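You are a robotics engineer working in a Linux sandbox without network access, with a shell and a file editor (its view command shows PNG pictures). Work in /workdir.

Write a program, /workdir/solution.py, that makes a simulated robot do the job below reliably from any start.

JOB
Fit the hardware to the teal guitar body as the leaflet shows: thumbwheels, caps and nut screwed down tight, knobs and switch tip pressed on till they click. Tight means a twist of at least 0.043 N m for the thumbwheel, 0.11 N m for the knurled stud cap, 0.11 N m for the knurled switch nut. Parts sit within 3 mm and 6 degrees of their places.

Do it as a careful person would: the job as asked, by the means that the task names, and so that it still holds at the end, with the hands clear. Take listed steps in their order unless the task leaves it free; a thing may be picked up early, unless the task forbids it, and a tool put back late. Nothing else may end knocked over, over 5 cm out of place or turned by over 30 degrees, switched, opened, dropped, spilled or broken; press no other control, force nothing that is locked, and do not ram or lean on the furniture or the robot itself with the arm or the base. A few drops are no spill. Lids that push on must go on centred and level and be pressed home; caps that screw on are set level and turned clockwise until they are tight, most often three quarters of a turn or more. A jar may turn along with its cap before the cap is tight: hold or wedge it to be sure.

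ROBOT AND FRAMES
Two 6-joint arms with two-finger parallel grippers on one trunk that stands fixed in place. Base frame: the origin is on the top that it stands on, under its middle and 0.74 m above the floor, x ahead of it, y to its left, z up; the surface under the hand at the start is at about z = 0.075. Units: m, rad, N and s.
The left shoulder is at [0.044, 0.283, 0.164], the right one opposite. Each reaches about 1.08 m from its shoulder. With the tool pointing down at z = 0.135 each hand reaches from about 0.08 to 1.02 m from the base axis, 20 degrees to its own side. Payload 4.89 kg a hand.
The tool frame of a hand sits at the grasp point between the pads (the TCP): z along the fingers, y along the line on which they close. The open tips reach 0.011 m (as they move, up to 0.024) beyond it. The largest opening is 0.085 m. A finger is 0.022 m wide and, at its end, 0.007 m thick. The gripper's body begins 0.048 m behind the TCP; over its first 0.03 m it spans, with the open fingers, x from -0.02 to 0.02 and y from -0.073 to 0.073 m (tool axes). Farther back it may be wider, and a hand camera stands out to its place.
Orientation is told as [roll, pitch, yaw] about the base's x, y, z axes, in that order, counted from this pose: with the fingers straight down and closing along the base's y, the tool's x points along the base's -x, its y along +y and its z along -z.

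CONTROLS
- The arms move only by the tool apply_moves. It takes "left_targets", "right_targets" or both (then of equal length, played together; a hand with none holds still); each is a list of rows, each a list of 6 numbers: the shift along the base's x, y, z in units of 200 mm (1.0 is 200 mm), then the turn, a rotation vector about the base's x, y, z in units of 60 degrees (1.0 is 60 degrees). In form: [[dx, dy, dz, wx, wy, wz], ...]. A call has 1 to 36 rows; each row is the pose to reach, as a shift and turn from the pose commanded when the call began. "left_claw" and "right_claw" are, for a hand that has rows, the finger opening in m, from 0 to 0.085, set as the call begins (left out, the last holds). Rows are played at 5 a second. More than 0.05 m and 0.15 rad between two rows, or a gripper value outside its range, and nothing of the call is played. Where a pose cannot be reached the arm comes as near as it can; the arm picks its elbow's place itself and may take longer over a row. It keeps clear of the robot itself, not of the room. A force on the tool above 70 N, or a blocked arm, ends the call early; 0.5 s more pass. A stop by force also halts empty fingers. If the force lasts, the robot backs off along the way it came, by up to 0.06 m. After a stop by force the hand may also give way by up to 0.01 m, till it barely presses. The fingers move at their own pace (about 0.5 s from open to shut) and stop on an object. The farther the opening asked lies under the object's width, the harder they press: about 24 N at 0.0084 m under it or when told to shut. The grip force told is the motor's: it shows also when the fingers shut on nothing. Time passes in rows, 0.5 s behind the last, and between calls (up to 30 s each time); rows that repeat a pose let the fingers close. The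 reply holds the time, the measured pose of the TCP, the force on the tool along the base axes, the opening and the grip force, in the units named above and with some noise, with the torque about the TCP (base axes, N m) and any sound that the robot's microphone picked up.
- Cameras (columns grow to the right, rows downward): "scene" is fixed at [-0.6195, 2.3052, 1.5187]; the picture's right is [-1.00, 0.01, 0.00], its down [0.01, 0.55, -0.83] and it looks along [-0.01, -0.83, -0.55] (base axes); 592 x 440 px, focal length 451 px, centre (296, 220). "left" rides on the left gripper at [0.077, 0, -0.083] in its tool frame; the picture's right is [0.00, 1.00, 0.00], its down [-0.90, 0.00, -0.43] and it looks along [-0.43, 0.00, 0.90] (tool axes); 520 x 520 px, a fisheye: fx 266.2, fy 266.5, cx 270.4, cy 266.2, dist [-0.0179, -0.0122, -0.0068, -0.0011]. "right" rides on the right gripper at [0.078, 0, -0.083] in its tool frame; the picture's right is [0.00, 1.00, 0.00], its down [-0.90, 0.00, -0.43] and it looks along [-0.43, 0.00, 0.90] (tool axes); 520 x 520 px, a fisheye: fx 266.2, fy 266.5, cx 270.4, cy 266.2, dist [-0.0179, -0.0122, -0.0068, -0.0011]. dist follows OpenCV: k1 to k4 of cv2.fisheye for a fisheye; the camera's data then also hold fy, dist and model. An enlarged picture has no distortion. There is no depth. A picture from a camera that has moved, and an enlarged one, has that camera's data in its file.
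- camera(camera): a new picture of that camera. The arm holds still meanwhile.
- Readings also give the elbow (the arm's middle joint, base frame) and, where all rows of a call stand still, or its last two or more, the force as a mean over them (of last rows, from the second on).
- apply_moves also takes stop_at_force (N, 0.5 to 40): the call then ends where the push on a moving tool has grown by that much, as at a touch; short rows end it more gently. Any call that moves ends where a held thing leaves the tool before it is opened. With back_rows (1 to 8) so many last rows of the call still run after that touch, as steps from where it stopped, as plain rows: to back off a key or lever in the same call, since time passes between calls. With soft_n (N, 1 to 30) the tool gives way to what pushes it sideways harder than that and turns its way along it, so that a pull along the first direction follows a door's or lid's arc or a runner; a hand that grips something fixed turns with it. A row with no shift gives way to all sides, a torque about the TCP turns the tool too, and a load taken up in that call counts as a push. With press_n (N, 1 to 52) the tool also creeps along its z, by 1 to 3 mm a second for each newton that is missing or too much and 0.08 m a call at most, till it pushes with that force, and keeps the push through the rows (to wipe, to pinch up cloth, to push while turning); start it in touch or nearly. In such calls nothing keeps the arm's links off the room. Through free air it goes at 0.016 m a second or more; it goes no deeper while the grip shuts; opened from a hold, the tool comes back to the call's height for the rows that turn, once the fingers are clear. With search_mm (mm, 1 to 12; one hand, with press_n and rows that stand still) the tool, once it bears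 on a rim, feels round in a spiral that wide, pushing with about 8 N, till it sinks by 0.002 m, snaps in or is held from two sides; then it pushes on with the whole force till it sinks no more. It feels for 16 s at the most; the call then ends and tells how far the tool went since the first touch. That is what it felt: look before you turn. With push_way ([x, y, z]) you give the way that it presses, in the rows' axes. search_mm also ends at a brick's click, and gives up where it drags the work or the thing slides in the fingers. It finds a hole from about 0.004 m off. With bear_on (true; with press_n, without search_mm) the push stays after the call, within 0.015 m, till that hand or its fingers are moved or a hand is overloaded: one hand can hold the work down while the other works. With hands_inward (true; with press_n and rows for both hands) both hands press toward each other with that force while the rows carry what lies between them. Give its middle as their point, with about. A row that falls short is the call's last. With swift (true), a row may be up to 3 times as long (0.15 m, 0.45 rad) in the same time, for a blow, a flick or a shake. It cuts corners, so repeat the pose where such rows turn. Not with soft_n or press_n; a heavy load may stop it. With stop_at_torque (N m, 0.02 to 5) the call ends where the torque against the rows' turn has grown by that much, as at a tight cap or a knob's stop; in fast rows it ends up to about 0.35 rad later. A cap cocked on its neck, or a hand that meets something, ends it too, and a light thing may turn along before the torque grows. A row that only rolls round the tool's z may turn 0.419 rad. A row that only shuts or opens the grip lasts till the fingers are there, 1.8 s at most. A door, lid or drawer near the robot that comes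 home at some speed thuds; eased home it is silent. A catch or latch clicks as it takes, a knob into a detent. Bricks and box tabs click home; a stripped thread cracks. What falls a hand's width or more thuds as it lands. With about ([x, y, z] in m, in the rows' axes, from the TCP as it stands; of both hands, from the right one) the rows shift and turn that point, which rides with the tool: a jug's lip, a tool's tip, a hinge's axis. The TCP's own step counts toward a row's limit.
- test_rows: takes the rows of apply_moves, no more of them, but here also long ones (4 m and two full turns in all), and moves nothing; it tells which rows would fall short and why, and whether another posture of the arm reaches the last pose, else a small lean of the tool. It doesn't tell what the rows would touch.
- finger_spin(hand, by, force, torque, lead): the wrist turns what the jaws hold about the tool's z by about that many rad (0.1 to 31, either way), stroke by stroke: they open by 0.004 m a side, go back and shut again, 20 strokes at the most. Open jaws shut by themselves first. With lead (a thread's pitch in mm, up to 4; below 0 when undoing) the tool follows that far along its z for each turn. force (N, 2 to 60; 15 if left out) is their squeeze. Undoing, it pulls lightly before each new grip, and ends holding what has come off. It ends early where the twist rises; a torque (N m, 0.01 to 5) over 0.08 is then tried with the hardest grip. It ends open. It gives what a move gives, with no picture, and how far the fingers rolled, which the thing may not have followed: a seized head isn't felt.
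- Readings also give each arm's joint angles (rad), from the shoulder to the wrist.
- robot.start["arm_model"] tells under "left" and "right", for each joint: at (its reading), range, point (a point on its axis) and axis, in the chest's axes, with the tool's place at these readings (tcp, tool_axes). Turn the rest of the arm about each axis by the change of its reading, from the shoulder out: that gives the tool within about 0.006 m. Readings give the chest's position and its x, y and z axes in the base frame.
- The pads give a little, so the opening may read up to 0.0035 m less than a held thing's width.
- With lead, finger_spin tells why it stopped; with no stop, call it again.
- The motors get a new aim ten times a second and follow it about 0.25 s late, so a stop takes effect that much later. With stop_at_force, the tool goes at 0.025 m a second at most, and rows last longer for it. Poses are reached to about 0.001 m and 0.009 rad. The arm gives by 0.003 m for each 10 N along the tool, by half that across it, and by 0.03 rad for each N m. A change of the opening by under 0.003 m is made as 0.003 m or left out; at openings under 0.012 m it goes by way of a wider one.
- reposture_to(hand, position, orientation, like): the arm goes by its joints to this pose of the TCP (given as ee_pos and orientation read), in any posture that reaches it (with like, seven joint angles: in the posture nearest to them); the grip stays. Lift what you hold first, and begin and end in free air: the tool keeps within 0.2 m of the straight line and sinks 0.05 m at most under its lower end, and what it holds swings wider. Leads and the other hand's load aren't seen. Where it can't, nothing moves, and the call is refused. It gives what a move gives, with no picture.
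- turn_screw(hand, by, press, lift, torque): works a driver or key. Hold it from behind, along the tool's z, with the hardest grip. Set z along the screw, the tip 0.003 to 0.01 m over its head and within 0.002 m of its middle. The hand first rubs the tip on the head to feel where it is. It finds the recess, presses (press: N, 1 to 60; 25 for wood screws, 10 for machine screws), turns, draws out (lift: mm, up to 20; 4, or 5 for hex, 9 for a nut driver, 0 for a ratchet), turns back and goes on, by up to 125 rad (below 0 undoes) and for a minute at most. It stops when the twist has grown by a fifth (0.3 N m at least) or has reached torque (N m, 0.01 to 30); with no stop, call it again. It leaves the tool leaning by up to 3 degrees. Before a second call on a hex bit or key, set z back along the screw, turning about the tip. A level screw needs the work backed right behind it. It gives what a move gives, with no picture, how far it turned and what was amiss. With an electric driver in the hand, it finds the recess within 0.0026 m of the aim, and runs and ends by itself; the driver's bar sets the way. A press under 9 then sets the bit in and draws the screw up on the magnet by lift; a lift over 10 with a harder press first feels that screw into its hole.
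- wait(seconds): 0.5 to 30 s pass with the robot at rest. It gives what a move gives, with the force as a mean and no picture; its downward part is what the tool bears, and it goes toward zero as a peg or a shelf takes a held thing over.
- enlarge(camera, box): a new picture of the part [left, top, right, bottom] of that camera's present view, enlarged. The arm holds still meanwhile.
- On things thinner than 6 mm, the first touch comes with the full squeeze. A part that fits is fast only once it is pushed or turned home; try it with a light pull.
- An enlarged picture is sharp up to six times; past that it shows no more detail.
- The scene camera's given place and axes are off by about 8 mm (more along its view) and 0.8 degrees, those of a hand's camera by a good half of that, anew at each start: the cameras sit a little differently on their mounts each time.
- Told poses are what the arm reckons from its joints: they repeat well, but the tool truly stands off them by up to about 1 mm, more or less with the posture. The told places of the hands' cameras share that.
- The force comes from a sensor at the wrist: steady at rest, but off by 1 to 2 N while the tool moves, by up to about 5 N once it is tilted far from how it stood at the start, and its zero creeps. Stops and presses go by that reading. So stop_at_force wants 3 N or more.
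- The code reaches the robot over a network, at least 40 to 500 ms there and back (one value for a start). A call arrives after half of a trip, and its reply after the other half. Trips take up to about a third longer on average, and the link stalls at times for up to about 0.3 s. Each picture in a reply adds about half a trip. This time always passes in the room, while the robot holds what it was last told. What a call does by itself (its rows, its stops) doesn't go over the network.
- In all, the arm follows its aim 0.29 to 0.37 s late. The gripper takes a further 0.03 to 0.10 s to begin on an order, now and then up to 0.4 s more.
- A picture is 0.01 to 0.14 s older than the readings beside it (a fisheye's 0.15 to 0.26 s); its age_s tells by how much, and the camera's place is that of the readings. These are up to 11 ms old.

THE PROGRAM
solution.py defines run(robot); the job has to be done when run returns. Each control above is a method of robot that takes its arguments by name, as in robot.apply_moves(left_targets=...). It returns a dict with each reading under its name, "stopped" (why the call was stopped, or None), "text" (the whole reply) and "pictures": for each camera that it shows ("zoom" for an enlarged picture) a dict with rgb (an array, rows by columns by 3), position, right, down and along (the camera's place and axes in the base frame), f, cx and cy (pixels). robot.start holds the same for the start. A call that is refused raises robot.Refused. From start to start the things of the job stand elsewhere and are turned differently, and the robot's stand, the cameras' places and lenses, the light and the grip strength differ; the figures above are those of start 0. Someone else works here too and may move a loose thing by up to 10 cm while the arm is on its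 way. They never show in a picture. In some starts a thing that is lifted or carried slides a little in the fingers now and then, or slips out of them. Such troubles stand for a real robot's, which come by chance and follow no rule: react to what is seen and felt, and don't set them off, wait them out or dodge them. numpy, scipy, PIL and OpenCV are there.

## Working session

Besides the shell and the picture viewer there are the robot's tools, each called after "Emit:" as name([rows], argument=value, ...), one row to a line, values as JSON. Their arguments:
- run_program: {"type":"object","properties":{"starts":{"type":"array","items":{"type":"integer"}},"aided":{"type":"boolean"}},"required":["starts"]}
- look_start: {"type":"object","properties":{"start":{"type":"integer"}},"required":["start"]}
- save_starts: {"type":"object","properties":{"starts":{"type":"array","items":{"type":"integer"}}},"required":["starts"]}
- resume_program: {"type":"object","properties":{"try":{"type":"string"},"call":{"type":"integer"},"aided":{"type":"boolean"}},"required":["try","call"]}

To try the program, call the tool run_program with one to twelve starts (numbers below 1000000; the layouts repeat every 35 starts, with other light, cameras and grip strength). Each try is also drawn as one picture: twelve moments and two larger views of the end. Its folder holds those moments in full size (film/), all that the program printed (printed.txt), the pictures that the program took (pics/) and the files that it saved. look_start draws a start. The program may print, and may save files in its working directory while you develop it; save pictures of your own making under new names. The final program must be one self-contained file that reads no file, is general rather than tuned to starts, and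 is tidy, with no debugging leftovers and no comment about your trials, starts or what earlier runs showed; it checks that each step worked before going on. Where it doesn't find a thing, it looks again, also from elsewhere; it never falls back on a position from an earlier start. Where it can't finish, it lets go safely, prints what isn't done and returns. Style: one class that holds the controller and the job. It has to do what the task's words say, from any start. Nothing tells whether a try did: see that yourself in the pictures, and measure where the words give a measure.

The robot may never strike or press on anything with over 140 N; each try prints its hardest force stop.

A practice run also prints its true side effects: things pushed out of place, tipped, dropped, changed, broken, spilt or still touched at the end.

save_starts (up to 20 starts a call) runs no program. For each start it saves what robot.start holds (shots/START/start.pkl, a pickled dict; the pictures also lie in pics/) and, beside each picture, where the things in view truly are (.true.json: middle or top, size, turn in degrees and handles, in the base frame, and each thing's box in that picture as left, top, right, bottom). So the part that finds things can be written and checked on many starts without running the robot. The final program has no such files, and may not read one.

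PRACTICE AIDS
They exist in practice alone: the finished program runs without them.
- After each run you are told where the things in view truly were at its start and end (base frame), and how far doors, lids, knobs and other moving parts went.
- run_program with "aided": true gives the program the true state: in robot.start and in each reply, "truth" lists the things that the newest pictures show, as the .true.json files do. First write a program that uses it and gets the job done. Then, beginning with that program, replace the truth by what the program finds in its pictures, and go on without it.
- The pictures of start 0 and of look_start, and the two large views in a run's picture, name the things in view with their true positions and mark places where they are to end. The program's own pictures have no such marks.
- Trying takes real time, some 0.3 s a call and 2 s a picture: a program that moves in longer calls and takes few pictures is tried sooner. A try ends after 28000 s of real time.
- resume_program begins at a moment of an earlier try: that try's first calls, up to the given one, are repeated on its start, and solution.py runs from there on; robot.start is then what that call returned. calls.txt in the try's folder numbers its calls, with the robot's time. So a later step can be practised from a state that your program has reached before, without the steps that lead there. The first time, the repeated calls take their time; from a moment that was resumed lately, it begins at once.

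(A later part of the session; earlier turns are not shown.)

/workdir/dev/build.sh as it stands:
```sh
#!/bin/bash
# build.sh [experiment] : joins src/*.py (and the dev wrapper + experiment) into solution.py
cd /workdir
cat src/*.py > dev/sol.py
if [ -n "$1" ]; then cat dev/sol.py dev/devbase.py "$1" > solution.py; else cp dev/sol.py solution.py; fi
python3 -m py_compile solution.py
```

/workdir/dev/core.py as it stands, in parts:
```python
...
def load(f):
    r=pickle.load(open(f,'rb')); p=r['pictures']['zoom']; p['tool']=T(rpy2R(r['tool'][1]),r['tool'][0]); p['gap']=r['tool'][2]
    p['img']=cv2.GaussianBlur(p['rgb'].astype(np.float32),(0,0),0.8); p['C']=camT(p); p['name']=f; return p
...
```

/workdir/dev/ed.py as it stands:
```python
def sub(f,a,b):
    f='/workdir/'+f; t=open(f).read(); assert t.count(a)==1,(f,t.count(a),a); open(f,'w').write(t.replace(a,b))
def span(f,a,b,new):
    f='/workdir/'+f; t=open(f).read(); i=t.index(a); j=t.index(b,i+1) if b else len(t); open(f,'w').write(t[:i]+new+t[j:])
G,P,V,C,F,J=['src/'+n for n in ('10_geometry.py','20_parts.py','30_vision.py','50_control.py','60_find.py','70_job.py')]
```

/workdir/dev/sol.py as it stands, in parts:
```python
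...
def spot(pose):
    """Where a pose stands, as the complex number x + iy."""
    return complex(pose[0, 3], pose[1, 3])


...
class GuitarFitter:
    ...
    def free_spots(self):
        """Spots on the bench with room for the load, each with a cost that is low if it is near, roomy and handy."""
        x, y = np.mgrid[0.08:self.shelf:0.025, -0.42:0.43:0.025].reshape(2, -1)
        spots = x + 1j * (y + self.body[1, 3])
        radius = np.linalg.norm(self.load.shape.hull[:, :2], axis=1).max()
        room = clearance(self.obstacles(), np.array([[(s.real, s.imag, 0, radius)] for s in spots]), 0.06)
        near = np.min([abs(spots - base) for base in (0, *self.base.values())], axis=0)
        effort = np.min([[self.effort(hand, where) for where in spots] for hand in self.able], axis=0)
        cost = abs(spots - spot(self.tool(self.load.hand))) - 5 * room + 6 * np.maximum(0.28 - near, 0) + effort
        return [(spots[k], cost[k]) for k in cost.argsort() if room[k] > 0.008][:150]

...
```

```bash
cd /workdir/dev && cat > p5.py <<'E'
from ed import *
sub(J,'''        """Spots on the bench with room for the load, each with a cost that is low if it is near, roomy and handy."""''',
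'''        """Spots on the bench with room for the load, each with a cost: low if it is near, roomy, handy and new."""''')
sub(J,'''        return [(spots[k], cost[k]) for k in''','''        cost += abs(spots - spot(self.load.origin)) < 0.05
        return [(spots[k], cost[k]) for k in''')
E
python3 p5.py && ./build.sh dev/none.py; cd ..; grep -c leant runs/031*/log.txt
```

```text
runs/031_start13/log.txt:0
runs/031_start37/log.txt:0
```

Emit:
run_program(starts=[105,36,38,39])

```text
start 105: the program ran to its end; ended at 2303 s after 863 calls; force stops 0; side effects: none; picture: runs/032_start105/film.png
truly, at the start (base frame, m): black pickup middle [0.215, 0.44, 0.013], turned 68.0 degrees; pickup ring middle [0.477, 0.458, 0.004], turned 74.0 degrees; silver pickup middle [0.589, 0.342, 0.013], turned 129.0 degrees; pickup ring middle [0.438, 0.347, 0.004], turned -140.0 degrees; saddle bridge middle [0.235, 0.267, 0.007], turned -88.0 degrees; tailpiece middle [0.151, 0.082, 0.008], turned 93.0 degrees; round switch plate middle [0.511, -0.26, 0.018], turned -105.0 degrees; thumbwheel middle [0.569, -0.276, 0.02], turned -105.0 degrees; knurled stud cap middle [0.4, -0.27, 0.006], turned 9.0 degrees; thumbwheel middle [0.553, -0.334, 0.02], turned -105.0 degrees; knurled stud cap middle [0.237, 0.041, 0.006], turned -17.0 degrees; knurled switch nut middle [0.495, -0.318, 0.02], turned -105.0 degrees; switch tip middle [0.158, -0.152, 0.005], turned 130.0 degrees; gold control knob middle [0.38, -0.223, 0.008], turned -37.0 degrees; gold control knob middle [0.231, -0.099, 0.008], turned -31.0 degrees; black control knob middle [0.269, -0.239, 0.008], turned 102.0 degrees
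truly, at the end (base frame, m): black pickup middle [0.449, -0.03, 0.043], turned 91.0 degrees; pickup ring middle [0.45, -0.03, 0.046], turned 91.0 degrees; silver pickup middle [0.448, 0.064, 0.043], turned -89.0 degrees; pickup ring middle [0.449, 0.064, 0.046], turned -89.0 degrees; saddle bridge middle [0.446, 0.115, 0.058], turned -89.0 degrees; tailpiece middle [0.445, 0.164, 0.052], turned 91.0 degrees; round switch plate middle [0.532, -0.09, 0.043], turned 157.0 degrees; thumbwheel middle [0.409, 0.113, 0.049], turned -56.0 degrees; knurled stud cap middle [0.405, 0.163, 0.061], turned 42.0 degrees; thumbwheel middle [0.483, 0.115, 0.049], turned 29.0 degrees; knurled stud cap middle [0.487, 0.165, 0.061], turned 7.0 degrees; knurled switch nut middle [0.532, -0.091, 0.047], turned -90.0 degrees; switch tip middle [0.532, -0.091, 0.063], turned -170.0 degrees; gold control knob middle [0.357, 0.077, 0.053], turned -9.0 degrees; gold control knob middle [0.328, 0.124, 0.053], turned -20.0 degrees; black control knob middle [0.35, 0.172, 0.053], turned 135.0 degrees
Trying again: the tailpiece is not where it was seen.
Trying again: the black pickup does not go onto its site.
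All parts are fitted.

start 36: the program ran to its end; ended at 2297 s after 815 calls; force stops 0; side effects: none; picture: runs/032_start36/film.png
truly, at the start (base frame, m): black pickup middle [0.521, 0.33, 0.013], turned -61.0 degrees; pickup ring middle [0.352, 0.455, 0.004], turned -137.0 degrees; silver pickup middle [0.4, 0.335, 0.013], turned 132.0 degrees; pickup ring middle [0.161, 0.076, 0.004], turned 88.0 degrees; saddle bridge middle [0.243, 0.358, 0.007], turned 155.0 degrees; tailpiece middle [0.558, 0.519, 0.008], turned 11.0 degrees; round switch plate middle [0.49, -0.248, 0.018], turned -92.0 degrees; thumbwheel middle [0.55, -0.249, 0.02], turned -92.0 degrees; knurled stud cap middle [0.19, -0.098, 0.006], turned 93.0 degrees; thumbwheel middle [0.548, -0.309, 0.02], turned -92.0 degrees; knurled stud cap middle [0.319, -0.204, 0.006], turned 89.0 degrees; knurled switch nut middle [0.488, -0.308, 0.02], turned -92.0 degrees; switch tip middle [0.403, -0.367, 0.005], turned 36.0 degrees; gold control knob middle [0.137, -0.212, 0.008], turned -38.0 degrees; gold control knob middle [0.187, -0.044, 0.008], turned -162.0 degrees; black control knob middle [0.248, -0.104, 0.008], turned 21.0 degrees
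truly, at the end (base frame, m): black pickup middle [0.447, -0.03, 0.043], turned -90.0 degrees; pickup ring middle [0.447, -0.03, 0.046], turned -90.0 degrees; silver pickup middle [0.446, 0.065, 0.043], turned 91.0 degrees; pickup ring middle [0.446, 0.065, 0.046], turned 90.0 degrees; saddle bridge middle [0.446, 0.113, 0.058], turned 90.0 degrees; tailpiece middle [0.445, 0.164, 0.052], turned -90.0 degrees; round switch plate middle [0.53, -0.091, 0.043], turned -155.0 degrees; thumbwheel middle [0.483, 0.114, 0.049], turned -50.0 degrees; knurled stud cap middle [0.487, 0.164, 0.061], turned 68.0 degrees; thumbwheel middle [0.409, 0.114, 0.049], turned -45.0 degrees; knurled stud cap middle [0.405, 0.163, 0.061], turned 105.0 degrees; knurled switch nut middle [0.53, -0.091, 0.047], turned -78.0 degrees; switch tip middle [0.53, -0.091, 0.063], turned -162.0 degrees; gold control knob middle [0.328, 0.125, 0.053], turned -23.0 degrees; gold control knob middle [0.357, 0.077, 0.053], turned -172.0 degrees; black control knob middle [0.35, 0.173, 0.053], turned 38.0 degrees
All parts are fitted.

start 38: the program ran to its end; ended at 2657 s after 884 calls; force stops 0; side effects: none; picture: runs/032_start38/film.png
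truly, at the start (base frame, m): black pickup middle [0.448, 0.466, 0.013], turned 72.0 degrees; pickup ring middle [0.211, 0.307, 0.004], turned -157.0 degrees; silver pickup middle [0.591, 0.332, 0.013], turned 172.0 degrees; pickup ring middle [0.462, 0.343, 0.004], turned -120.0 degrees; saddle bridge middle [0.199, 0.467, 0.007], turned 144.0 degrees; tailpiece middle [0.329, 0.345, 0.008], turned 101.0 degrees; round switch plate middle [0.467, -0.282, 0.018], turned -73.0 degrees; thumbwheel middle [0.524, -0.265, 0.02], turned -73.0 degrees; knurled stud cap middle [0.338, -0.303, 0.006], turned 91.0 degrees; thumbwheel middle [0.541, -0.323, 0.02], turned -73.0 degrees; knurled stud cap middle [0.363, -0.193, 0.006], turned -171.0 degrees; knurled switch nut middle [0.484, -0.34, 0.02], turned -73.0 degrees; switch tip middle [0.219, -0.169, 0.005], turned -86.0 degrees; gold control knob middle [0.32, -0.209, 0.008], turned 172.0 degrees; gold control knob middle [0.388, -0.318, 0.008], turned 140.0 degrees; black control knob middle [0.379, -0.267, 0.008], turned -153.0 degrees
truly, at the end (base frame, m): black pickup middle [0.449, -0.031, 0.043], turned 91.0 degrees; pickup ring middle [0.45, -0.032, 0.046], turned -89.0 degrees; silver pickup middle [0.448, 0.064, 0.043], turned 91.0 degrees; pickup ring middle [0.449, 0.064, 0.046], turned -90.0 degrees; saddle bridge middle [0.446, 0.113, 0.058], turned 91.0 degrees; tailpiece middle [0.445, 0.163, 0.052], turned 90.0 degrees; round switch plate middle [0.531, -0.091, 0.043], turned -171.0 degrees; thumbwheel middle [0.41, 0.113, 0.049], turned -28.0 degrees; knurled stud cap middle [0.405, 0.163, 0.061], turned 123.0 degrees; thumbwheel middle [0.484, 0.114, 0.049], turned -33.0 degrees; knurled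 stud cap middle [0.487, 0.164, 0.061], turned -163.0 degrees; knurled switch nut middle [0.532, -0.092, 0.047], turned -5.0 degrees; switch tip middle [0.532, -0.092, 0.063], turned 99.0 degrees; gold control knob middle [0.358, 0.076, 0.053], turned -158.0 degrees; gold control knob middle [0.329, 0.123, 0.053], turned -172.0 degrees; black control knob middle [0.378, 0.218, 0.053], turned -100.0 degrees
All parts are fitted.

start 39: the program ran to its end; ended at 2417 s after 850 calls; force stops 0; side effects: none; picture: runs/032_start39/film.png
truly, at the start (base frame, m): black pickup middle [0.569, 0.324, 0.013], turned -95.0 degrees; pickup ring middle [0.406, 0.325, 0.004], turned -101.0 degrees; silver pickup middle [0.504, 0.429, 0.013], turned 152.0 degrees; pickup ring middle [0.28, 0.395, 0.004], turned 12.0 degrees; saddle bridge middle [0.43, 0.491, 0.007], turned 19.0 degrees; tailpiece middle [0.181, 0.334, 0.008], turned -20.0 degrees; round switch plate middle [0.442, -0.261, 0.018], turned -68.0 degrees; thumbwheel middle [0.497, -0.239, 0.02], turned -68.0 degrees; knurled stud cap middle [0.254, -0.172, 0.006], turned -70.0 degrees; thumbwheel middle [0.52, -0.294, 0.02], turned -68.0 degrees; knurled stud cap middle [0.173, -0.03, 0.006], turned 104.0 degrees; knurled switch nut middle [0.464, -0.317, 0.02], turned -68.0 degrees; switch tip middle [0.234, -0.218, 0.005], turned 163.0 degrees; gold control knob middle [0.278, -0.332, 0.008], turned -130.0 degrees; black control knob middle [0.591, -0.343, 0.008], turned 7.0 degrees; black control knob middle [0.206, -0.073, 0.008], turned -153.0 degrees
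truly, at the end (base frame, m): black pickup middle [0.445, -0.03, 0.043], turned -91.0 degrees; pickup ring middle [0.445, -0.03, 0.046], turned -91.0 degrees; silver pickup middle [0.445, 0.065, 0.043], turned 90.0 degrees; pickup ring middle [0.445, 0.064, 0.046], turned 89.0 degrees; saddle bridge middle [0.445, 0.115, 0.058], turned -90.0 degrees; tailpiece middle [0.445, 0.164, 0.052], turned 90.0 degrees; round switch plate middle [0.525, -0.092, 0.043], turned -144.0 degrees; thumbwheel middle [0.482, 0.114, 0.049], turned -23.0 degrees; knurled stud cap middle [0.404, 0.164, 0.061], turned -57.0 degrees; thumbwheel middle [0.408, 0.114, 0.049], turned -21.0 degrees; knurled stud cap middle [0.486, 0.164, 0.061], turned 76.0 degrees; knurled switch nut middle [0.526, -0.092, 0.047], turned -60.0 degrees; switch tip middle [0.526, -0.092, 0.063], turned -164.0 degrees; gold control knob middle [0.355, 0.079, 0.053], turned -139.0 degrees; gold control knob middle [0.327, 0.127, 0.053], turned 8.0 degrees; black control knob middle [0.378, 0.221, 0.053], turned -83.0 degrees
All parts are fitted.
```

```bash
cd /workdir; ls runs | tail -20; grep -c leant runs/032*/log.txt; wc -l src/*.py
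```

```text
027_start6
027_start9
028_start12
028_start17
028_start6
028_start9
029_start12
029_start17
029_start6
029_start9
030_start13
030_start19
030_start37
030_start9
031_start13
031_start37
032_start105
032_start36
032_start38
032_start39
runs/032_start105/log.txt:0
runs/032_start36/log.txt:0
runs/032_start38/log.txt:0
runs/032_start39/log.txt:0
  275 src/10_geometry.py
  239 src/20_parts.py
  308 src/30_vision.py
  323 src/50_control.py
  200 src/60_find.py
  370 src/70_job.py
 1715 total
```

```bash
cd /workdir; cat src/10_geometry.py src/20_parts.py
```

```text
"""Fits the hardware to the teal guitar body, in the order of the leaflet.

Everything is located by matching edge models to enlarged pictures of the hand cameras, whose
mounts are first calibrated on the finger pads. Each part is fetched, measured in the hand, set on
its place, made fast and checked before the next one is begun.
"""
import re
from collections import Counter, deque
from functools import lru_cache
from types import SimpleNamespace

import cv2
import numpy as np
from scipy import fft
from scipy.spatial.transform import Rotation

MM = 0.001
HANDS = ("left", "right")
OTHER = {"left": "right", "right": "left"}
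SIDE = {"left": 1.0, "right": -1.0}
DOWN = np.diag([-1.0, 1.0, -1.0])
UP = np.array([0.0, 0.0, 1.0])
RAISE = np.array([0.0, 0.0, 1.0, 0.0, 0.0])
FULL_OPEN = 0.085
PAD_WIDTH = 0.022
WRIST = 0.242
TUMBLE_TILT = 1.05


class Record(SimpleNamespace):
    """A set of named values that equals only itself."""
    __eq__, __ne__, __hash__ = object.__eq__, object.__ne__, object.__hash__


# ---------------------------------------------------------------------------------- geometry
# A pose is a 4 x 4 matrix. A stance is the TCP's x, y and z, the tool's yaw, and its tilt about the
# closing line, which is positive with the camera on the upper side.

def frame(position=(0, 0, 0), axes=np.eye(3)):
    pose = np.eye(4)
    pose[:3, :3], pose[:3, 3] = axes, position
    return pose


def turn(x=0.0, y=0.0, z=0.0):
    return Rotation.from_rotvec([x, y, z]).as_matrix()


def flat(x, y, z, yaw=0.0):
    return frame((x, y, z), turn(z=yaw))


def tool_axes(yaw, tilt):
    return turn(z=yaw) @ turn(y=tilt) @ DOWN


def pose_of(stance):
    return frame(stance[:3], tool_axes(*stance[3:]))


def forward(yaw):
    """The level direction from the fingers to the camera's side."""
    return np.array([-np.cos(yaw), -np.sin(yaw), 0.0])


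def wrist(stance):
    """Where the wrist stands in a stance, as the complex number x + iy."""
    return complex(*stance[:2]) + WRIST * np.sin(stance[4]) * np.exp(1j * stance[3])


def backed_off(stance, by):
    """A stance drawn back along the tool's axis, and raised a little if that is steeply tilted."""
    return stance + np.r_[by * (0.3 * abs(stance[4]) * UP - tool_axes(*stance[3:])[:, 2]), 0, 0]


def between(start, end, step):
    """Stances from start on to end, step metres and a small turn apart at most."""
    way = end - start
    count = max(1, int(np.ceil(max(np.linalg.norm(way[:3]) / step, np.hypot(*way[3:]) / 0.13))))
    return [start + way * (k + 1) / count for k in range(count)]


def inverse(pose):
    return frame(-pose[:3, :3].T @ pose[:3, 3], pose[:3, :3].T)


def carry(pose, points):
    return np.asarray(points, float) @ pose[:3, :3].T + pose[:3, 3]


def heading(pose):
    return np.arctan2(pose[1, 0], pose[0, 0])


def wrap(angle, period=2 * np.pi):
    return (angle + period / 2) % period - period / 2


def spot(pose):
    """Where a pose stands, as the complex number x + iy."""
    return complex(pose[0, 3], pose[1, 3])


def box(xs, ys, zs):
    return np.array([(x, y, z) for x in xs for y in ys for z in zs], float)


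def prism(points):
    """The upright prism that encloses points: its corners as complex numbers, and its top."""
    return cv2.convexHull(points[:, :2].astype(np.float32))[:, 0] @ [1, 1j], points[:, 2].max()


def plot(pose, shape):
    """The polygon that a shape covers in a pose."""
    return prism(carry(pose, shape.hull))[0]


def outside(corners, spots):
    """How far spots lie outside a polygon."""
    start = corners - np.asarray(spots)[..., None] + 1e-9
    end = np.roll(start, -1, axis=-1)
    side = end - start
    share = np.clip(-(start * side.conj()).real / abs(side) ** 2, 0, 1)
    return np.where(abs(np.angle(end / start).sum(axis=-1)) > 1, 0, abs(start + share * side).min(axis=-1))


def clearance(prisms, balls, enough=0.03):
    """The room between the prisms and each set of balls (x, y, z, radius), counted up to enough."""
    spots, heights, radii = balls[..., 0] + 1j * balls[..., 1], balls[..., 2], balls[..., 3]
    room = np.full(spots.shape, enough)
    for corners, top in prisms:
        middle = corners.mean()
        near = (heights - radii < top + enough) & (abs(spots - middle) < abs(corners - middle).max() + radii + enough)
        distance = np.hypot(outside(corners, spots[near]), np.maximum(heights[near] - top, 0))
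        room[near] = np.minimum(room[near], distance - radii[near])
    return room.min(axis=-1)


def tip_reach(gap):
    """How far the finger tips stand beyond the TCP at this opening."""
    return float(np.interp(gap, [0, 0.018, 0.03, 0.04, 0.05, 0.06, 0.072, 0.0852],
                           [0.0243, 0.0242, 0.0234, 0.0224, 0.0209, 0.0188, 0.0155, 0.0108]))


def gripper_blocks(gap):
    """Blocks that enclose the pads, fingers, knuckles, links and palm: their corners in the tool frame."""
    half, tip = gap / 2 / MM, tip_reach(gap) / MM
    spans = [(11, half, half + 7, tip - 38, tip), (8, half + 6, half + 13, tip - 30, tip - 16),
             (10, half, half + 20, tip - 44, tip - 30), (15, half, half + 31, tip - 58, tip - 43),
             (20, 10, half / 2 + 46, tip - 78, tip - 58), (20, 0, 70, -95, tip - 78), (38, 0, 38, -95, -78)]
    return [box((-wide, wide), (side * inner, side * outer), (root, end)) * MM
            for wide, inner, outer, root, end in spans for side in (-1, 1)]


@lru_cache
def gripper_points(gap):
    """Points along the edges of the gripper's blocks, its camera and the box opposite, in the tool frame."""
    points = []
    for block in gripper_blocks(gap) + [box(xs, (-25, 25), (-120, -76)) * MM for xs in ((40, 106), (-57, -32))]:
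        low, high = block.min(axis=0), block.max(axis=0)
        grid = box(*(np.linspace(a, b, int((b - a) / 0.014) + 2) for a, b in zip(low, high)))
        points.append(grid[((grid == low) | (grid == high)).sum(axis=1) >= 2])
    return np.vstack(points)


# ------------------------------------------------------------------------------- edge models
# An edge model is an array with one row for each sample: its place and direction. Lengths are given
# in mm. A model that depends on the point of view is a function of the eye's place in its frame.

def line(start, end, count):
    start, end = np.array(start, float) * MM, np.array(end, float) * MM
    share = (np.arange(count)[:, None] + 0.5) / count
    along = (end - start) / np.linalg.norm(end - start)
    return np.hstack([start + share * (end - start), np.tile(along, (count, 1))])


def arc(x, y, z, radius, count, first=0.0, last=2 * np.pi):
    angle = first + (np.arange(count) + 0.5) / count * (last - first)
    c, s, zero = np.cos(angle), np.sin(angle), np.zeros(count)
    places = np.column_stack([x + radius * c, y + radius * s, z + zero]) * MM
    return np.column_stack([places, -s, c, zero])


def polygon(corners, z, spacing, trim=0.0):
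    edges = []
    for a, b in zip(np.array(corners, float), np.roll(corners, -1, axis=0)):
        length = np.linalg.norm(b - a)
        cut = (b - a) * trim / length
        edges.append(line((*(a + cut), z), (*(b - cut), z), max(2, round(length / spacing))))
    return np.vstack(edges)


def rectangle(x, y, z, width, length, spacing, trim=1.5):
    corners = [(x + a * width / 2, y + b * length / 2) for a, b in ((-1, -1), (1, -1), (1, 1), (-1, 1))]
    return polygon(corners, z, spacing, trim)


def flanks(radius, low, high, eye, count):
    """The two outlines of an upright cylinder."""
    sides = np.arctan2(eye[1], eye[0]) + np.array([-0.5, 0.5]) * np.pi
    feet = [(radius * np.cos(side), radius * np.sin(side)) for side in sides]
    return np.vstack([line((*foot, low), (*foot, high), count) for foot in feet])


def near_rim(z, radius, eye, count, half=1.4):
    middle = np.arctan2(eye[1], eye[0])
    return arc(0, 0, z, radius, count, middle - half, middle + half)


def lathed(*profile):
    """The model of a convex turned shape, from the heights and radii of its rims."""
    rims = [(profile[0][0], 0), *profile, (profile[-1][0], 0)]

    def model(eye):
        away, above, middle = np.hypot(*eye[:2]) / MM, eye[2] / MM, np.arctan2(eye[1], eye[0])
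        facing = [np.arccos(np.clip(((zb - za) * ra - (ra - rb) * (above - za)) / ((zb - za) * away + 1e-9), -1, 1))
                  for (za, ra), (zb, rb) in zip(rims, rims[1:])]
        edges = [near_rim(z, radius, eye, int(1.5 * half * radius) + 2, half)
                 for (z, radius), half in zip(profile, np.maximum(facing[:-1], facing[1:])) if half > 0.3]
        for (za, ra), (zb, rb), half in zip(profile, profile[1:], facing[1:]):
            for side in (middle - half, middle + half) if 0 < half < np.pi else ():
                c, s = np.cos(side), np.sin(side)
                edges.append(line((ra * c, ra * s, za), (rb * c, rb * s, zb), int(np.hypot(zb - za, rb - ra)) + 1))
        return np.vstack(edges)
    return model


def solid(width, length, low, high, *marks):
    """The model of a block with marks on it, without the samples that the block hides."""
    uprights = [line((a * width / 2, b * length / 2, low + 1), (a * width / 2, b * length / 2, high - 1), int(high / 4))
                for a in (-1, 1) for b in (-1, 1)]
    edges = np.vstack([*marks, *uprights, *(rectangle(0, 0, z, width, length, 2.5) for z in (low, high))])
    core = (np.array([(-width / 2, -length / 2, low), (width / 2, length / 2, high)]) + [[0.02], [-0.02]]) * MM

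    def model(eye):
        shares = (core[:, None] - edges[:, :3]) / (eye - edges[:, :3] + 1e-9)
        enter, leave = shares.min(axis=0).max(axis=1), shares.max(axis=0).min(axis=1)
        return edges[(enter > leave) | (leave < 0)]
    return model


def circles(z, *radii):
    edges = np.vstack([arc(0, 0, z, radius, int(12 + 3 * radius)) for radius in radii])
    return lambda eye: edges


def placed(model, *poses):
    """The model made of copies of a model at these poses."""
    def copy(pose, eye):
        edges = model(carry(inverse(pose), eye))
        return np.hstack([carry(pose, edges[:, :3]), edges[:, 3:] @ pose[:3, :3].T])
    return lambda eye: np.vstack([copy(pose, eye) for pose in poses])


def joined(*models):
    return lambda eye: np.vstack([model(eye) for model in models])


def at(x, y, z=0):
    return frame(np.array([x, y, z]) * MM)


def finger_edges(side):
    """Edges of one fully opened finger's pad, in the tool frame."""
    face, rubber, back = (side * (42.7 + depth) for depth in (0.0, 1.59, 6.63))
    root, tip = -26.8, 10.76
    return np.vstack([
        line((11, rubber, root + 2), (11, rubber, tip - 8), 16),
        line((11, back, root + 2), (11, back, tip - 8), 16),
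        line((-11, face, root + 2), (-11, face, tip - 8), 16),
        line((-9, face, root), (9, face, root), 10),
        line((-4, face, tip), (4, face, tip), 10),
        line((-9.95, face, 8.89), (-9.13, face, 9.71), 4),
        line((11, rubber + side / 2, root), (11, back - side / 2, root), 6),
        line((10.09, face + side / 2, 8.71), (10.09, back - side / 2, 8.71), 8)])


# ------------------------------------------------------------------------------------- parts
# A shape is a part in one way of resting. Its frame lies on the ground under its middle, y along
# its length. A lying part has its top toward y, so that a long one then stands on its end; one
# that lies aside has its top toward x; askew, the bridge rests on its saddles and one edge.

ATTITUDES = {"upright": turn(), "lying": turn(x=-np.pi / 2), "flipped": turn(x=np.pi), "aside": turn(y=np.pi / 2),
             "askew": turn(y=2.58)}
PICKUPS = ("silver pickup", "black pickup")


def pickup_edges(eye):
    return np.vstack([arc(x, y, 25.3, 2.5, 10) for x in (-9, 9) for y in range(-25, 26, 10)])


def ring_edges(eye):
    return np.vstack([rectangle(0, 0, 8, 46, 90, 3.5, 4), rectangle(0, 0, 8, 37.6, 69.6, 3.5)]
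                     + [arc(x, y, 8, 1.3, 6) for x in (-18, 18) for y in (-40, 40)])


def bridge_edges(eye):
    return np.vstack([rectangle(0, 0, 8.3, 12.5, 88, 2, 1)] + [arc(0, y, 8.3, 2.7, 18) for y in (-37, 37)])


def tailpiece_edges(eye):
    return np.vstack([line((x, y * 34, 10.2), (x, y * 50, 10.2), 10) for x in (-8.8, 8.8) for y in (-1, 1)]
                     + [line((-8, y, 10.2), (8, y, 10.2), 10) for y in (-51, 51)]
                     + [arc(0, y, 10.2, 3.8, 20) for y in (-41, 41)])


def knob_edges(eye):
    return np.vstack([arc(0, 0, 16.2, 11.6, 54), arc(0, 0, 16.2, 7, 22)])


def tip_edges(eye):
    outline = lathed((0, 5), (12.9, 5), (15, 3))(eye)
    return np.vstack([outline, arc(0, 0, 0, 2.1, 20)]) if eye[2] < -0.5 * np.hypot(*eye[:2]) else outline


def cylinder(radius, height):
    rim = arc(0, 0, 0, radius, 12)[:, :3]
    return np.vstack([rim, rim + UP * height * MM])


def shape(name, edges, width, length, height, grip, least, whole=None, rest="upright", attitude=frame()):
    """grip: how high above the ground the finger tips end; least: the score that a match from afar needs.

    whole: a long part's model from all sides; attitude: the pose of the upright part in the shape's frame.
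    """
    is_round = width == length and rest != "lying"
    hull = cylinder(width / 2, height) if is_round else box((-1, 1), (-1, 1), (0, 2)) * (width, length, height) * MM / 2
    plan = edges(UP)
    if rest != "upright" and whole:
        plan = plan[plan[:, 2] > plan[:, 2].max() - 0.5 * MM]
    elif rest == "lying":
        plan = rectangle(0, 0, height / 2, width + 0.5, length, 1.5)
    return Record(name=name, rest=rest, edges=edges, whole=whole, plan=plan, attitude=attitude, width=width * MM,
                  length=length * MM, height=height * MM, grip=grip * MM, least=least, round=is_round, hull=hull,
                  hollow=edges is ring_edges)


def toppled(upright, rest, least):
    """The shape of a part that has fallen over."""
    axes = ATTITUDES[rest]
    corners = box((-0.5, 0.5), (-0.5, 0.5), (0, 1)) * (upright.width, upright.length, upright.height)
    if rest == "askew":
        corners = np.vstack([upright.whole(eye)[:, :3] for eye in (UP, -UP)])
    low, high = (corners @ axes.T).min(axis=0), (corners @ axes.T).max(axis=0)
    width, length, height = np.round((high - low) / MM, 3)
    attitude = frame(-np.r_[(low + high)[:2] / 2, low[2]], axes)
    edges = placed(upright.whole or upright.edges, attitude)
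    return shape(upright.name, edges, width, length, height, max(0.7, height / 2 - 8), least,
                 upright.whole and edges, rest, attitude)


def saddle(y):
    """The edges of one of the bridge's roof-shaped saddles."""
    gable = [(-2.8, 8.3), (0, 12.5), (2.8, 8.3)]
    return np.vstack([line((x, y - 3.5, z), (x, y + 3.5, z), 2) for x, z in gable]
                     + [line((x, y + end, z), (0, y + end, 12.5), 1) for x, z in gable[::2] for end in (-3.75, 3.75)])


def holes(radius, places, *levels):
    return np.vstack([arc(x, y, z, radius, int(8 + 4 * radius)) for x, y in places for z in levels])


UPRIGHT = {each.name: each for each in [
    shape("thumbwheel", circles(5.2, 8.7, 2.6), 18, 18, 5, -1, 0.7),
    shape("tailpiece", tailpiece_edges, 17.6, 102, 15, 3, 0.45,
          solid(17.6, 102, 0, 10.2, holes(3.8, [(0, -41), (0, 41)], 0, 10.2), rectangle(0, 0, 14, 16.5, 60, 2.5))),
    shape("saddle bridge", bridge_edges, 12.5, 88, 13, 1.5, 0.5,
          solid(12.5, 88, 0, 8.3, holes(2.7, [(0, -37), (0, 37)], 0, 8.3), *map(saddle, np.arange(-25.6, 26, 10.24)))),
    shape("stud cap", circles(12, 7), 16, 16, 12, 3, 0.55),
    *(shape(name, pickup_edges, 36, 68, 25, 14, 0.45, solid(34.4, 66.4, 0.8, 24.2, pickup_edges(UP))) for name in PICKUPS),
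    shape("pickup ring", ring_edges, 46, 90, 8, 0.5, 0.55,
          solid(46, 90, 0, 8, *(rectangle(0, 0, z, 37.6, 69.6, 3.5) for z in (0, 8)),
                holes(1.3, [(x, y) for x in (-18, 18) for y in (-40, 40)], 8))),
    shape("switch plate", circles(2, 17, 6.6), 34, 34, 2, -3, 0.6),
    shape("switch nut", circles(6, 9.2, 6.3), 19, 19, 6, -1, 0.7),
    shape("switch tip", tip_edges, 10, 10, 15, 4, 0.55),
    shape("gold knob", knob_edges, 25, 25, 16, 4, 0.58),
    shape("black knob", knob_edges, 25, 25, 16, 4, 0.58)]}
FALLS = {"switch tip": {"lying": 0.55, "flipped": 0.55}, "pickup ring": {"lying": 0.75, "flipped": 0.6},
         "tailpiece": {"lying": 0.75, "flipped": 0.6, "aside": 0.6},
         "saddle bridge": {"lying": 0.75, "flipped": 0.6, "aside": 0.6, "askew": 1},
         **dict.fromkeys(PICKUPS, {"lying": 0.7, "flipped": 0.5, "aside": 0.5})}
SHAPES = {name: [each] + [toppled(each, *fall) for fall in FALLS.get(name, {}).items()] for name, each in UPRIGHT.items()}

ON_PEGS = ("thumbwheel", "switch plate", "switch nut")
UNFASTENED = ("saddle bridge", *PICKUPS, "pickup ring")
BOARD_TOP, PEG_SEAT, PEG_TOP = 0.005, 0.0174, 0.021
BOARD = box((-0.06, 0.06), (-0.06, 0.06), (BOARD_TOP,))
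PEGS = box((-0.03, 0.03), (-0.03, 0.03), (0,))
SHELF_TOP, BENCH_DEPTH = 0.075, 0.655
KIT_TIERS = ((0.014, 0.025), (0.024, 0.15))


def level_slack(shape, across):
    """The slack of a fit that leaves a shape level and at its height."""
    return [across, across, 0.1, 1e-3, 1e-3, 1e-4 if shape.round else 0.05]


def resting(shape, pose):
    """The way of resting that a part comes nearest to when its shape has this pose: that shape, and its heading."""
    ways = [(each, pose @ shape.attitude @ flat(0, 0, 0, yaw) @ inverse(each.attitude))
            for each in SHAPES[shape.name] for yaw in (0, np.pi)]
    nearest, pose = max(ways, key=lambda way: way[1][2, 2])
    return nearest, heading(pose)


def grasp(thing, yaw, tilt, span, shift, tumbling):
    """The stance for taking a thing across span, shift metres from its middle.

    The pads' lowest corner ends at the shape's grip height. For a tumble the thing has to stand out
    as far as the other corner, which will be the lowest when the hand has turned.
    """
    shape, ground, lean = thing.shape, thing.pose[2, 3], np.copysign(1, tilt + 1e-6)
    grip = shape.grip if ground == PEG_SEAT else max(shape.grip, 0.5 * MM)
    rise, slope = min((shape.height + max(grip, 0)) / 2 - grip, 6 * MM), np.tan(abs(tilt)) + 1e-6
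    ahead = (min(rise / slope, PAD_WIDTH / np.cos(tilt) - rise * slope) - rise * slope) / 2
    if tumbling:
        ahead = max(ahead, PAD_WIDTH * np.cos(tilt) - shape.length / 2 - 0.5 * MM)
    corner = thing.pose[:3, 3] + UP * grip + forward(yaw) * (shift - lean * ahead)
    return np.r_[corner - tool_axes(yaw, tilt) @ (-lean * PAD_WIDTH / 2, 0, tip_reach(span)), yaw, tilt]


# -------------------------------------------------------------------------------------- body
# The body's frame lies on its top face, in the middle of the bridge cavity, x toward the neck.

BODY_TOP = 0.042
BODY_OUTLINE = np.array([
    (-199, -15), (-185, 60), (-150, 110), (-110, 141), (-60, 154), (-10, 140), (30, 118), (72, 106), (120, 116),
    (165, 128), (205, 118), (229, 82), (222, 52), (212, 27), (128, 27), (128, -28), (205, -29), (165, -35),
    (152, -52), (165, -72), (175, -95), (160, -115), (130, -121), (90, -111), (50, -104), (10, -118), (-30, -143),
    (-80, -154), (-130, -140), (-170, -100), (-192, -55)])
POSTS = [(-50, -37), (-50, 37)]
STUDS = [(-100, -41), (-100, 41)]
CAVITIES = [(0, 0), (94, 0)]
SHAFTS = [(-14, -90), (-62, -118), (-110, -96), (-156, -68)]
SWITCH = (156.2, 82.1)


def post_edges(eye):
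    return np.vstack([arc(0, 0, 4.2, 5.5, 24), flanks(1.9, 8, 18, eye, 8), arc(0, 0, 20.2, 1.15, 8)])


def wheel_on_post_edges(eye):
    return np.vstack([arc(0, 0, 9.4, 8.7, 32), flanks(1.9, 12, 19, eye, 6), arc(0, 0, 20.2, 1.15, 8)])


def stud_end_edges(eye):
    return np.vstack([flanks(3, 14, 19, eye, 6), arc(0, 0, 20.4, 2, 14)])


def stud_edges(eye):
    return np.vstack([arc(0, 0, 2.3, 7.5, 28), stud_end_edges(eye)])


def tailpiece_end_edges(eye):
    return np.vstack([arc(0, 0, 12.5, 3.8, 20)] + [line((x, -7, 12.5), (x, 7, 12.5), 10) for x in (-8.8, 8.8)])


def shaft_edges(eye):
    corners = [(6.05 * np.cos(a), 6.05 * np.sin(a)) for a in np.arange(6) * np.pi / 3]
    return np.vstack([polygon(corners, 3.1, 1.5, 0.5), flanks(3, 7, 13, eye, 4), arc(0, 0, 14.2, 2.3, 14)])


def lever_edges(eye):
    return np.vstack([near_rim(8.5, 5, eye, 24, 2.3), flanks(1.95, 14, 20, eye, 6), arc(0, 0, 21.8, 1.26, 10)])


def switch_edges(eye):
    return np.vstack([near_rim(0, 6, eye, 14), flanks(6, 1, 7, eye, 4), lever_edges(eye)])


def cavity_edges(eye):
    return rectangle(0, 0, 0, 37.3, 69.3, 3)


def copies(model, places):
    return placed(model, *(at(*place) for place in places))


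FIXTURES = [(post_edges, POSTS), (stud_edges, STUDS), (shaft_edges, SHAFTS), (cavity_edges, CAVITIES),
            (switch_edges, [SWITCH])]


def step(name, place, marks, top, rest, final=None, floor=0, straddle=0, pitch=0, twist=0):
    """One part to fit.

    marks: the models by which its site is found, coarse to fine. Heights over the body's face, in mm:
    top, of what the part goes over; rest, of its foot when set on; final, of its foot when screwed or
    pressed home; floor, of what the finger tips must stay above. straddle: the opening with which
    the tips can touch its top. twist: the least that makes its thread tight, in N m.
    """
    return Record(name=name, shape=UPRIGHT[name], site=at(*place), marks=marks, top=top * MM,
                  rest=rest * MM, final=(rest if final is None else final) * MM, floor=floor * MM,
                  straddle=straddle * MM, pitch=pitch * MM, twist=twist, snaps=final is not None and not pitch,
                  on=False, doubted=False, done=False)


def leaflet():
    """The steps of the job, in their order."""
    return [
        *(step("thumbwheel", post, [post_edges], 20.2, 9, 4.2, straddle=13, pitch=0.8, twist=0.043) for post in POSTS),
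        step("tailpiece", (-100, 0), [copies(stud_edges, [(0, -41), (0, 41)])], 20.4, 2.3),
        step("saddle bridge", (-50, 0), [copies(wheel_on_post_edges, [(0, -37), (0, 37)])], 20.2, 9.2),
        *(step("stud cap", stud, [joined(tailpiece_end_edges, stud_end_edges), stud_end_edges], 20.4, 17.5, 12.4,
               floor=17.3, pitch=1.25, twist=0.11) for stud in STUDS),
        step("silver pickup", CAVITIES[0], [cavity_edges], 0, -12),
        step("black pickup", CAVITIES[1], [cavity_edges], 0, -12),
        *(step("pickup ring", cavity, [placed(pickup_edges, at(0, 0, -12))], 13.3, 0, straddle=42)
          for cavity in CAVITIES),
        step("switch plate", SWITCH, [switch_edges], 21.8, 0, straddle=22),
        step("switch nut", SWITCH, [lever_edges], 21.8, 8.5, 2, floor=2, straddle=15, pitch=1, twist=0.11),
        step("switch tip", SWITCH, [joined(circles(8, 9.2), lever_edges), lever_edges], 21.8, 18.3, 12.2, floor=8),
        *(step("gold knob", shaft, [shaft_edges], 14.2, 4.8, 3) for shaft in SHAFTS[:2]),
        *(step("black knob", shaft, [shaft_edges], 14.2, 4.8, 3) for shaft in SHAFTS[2:])]
```

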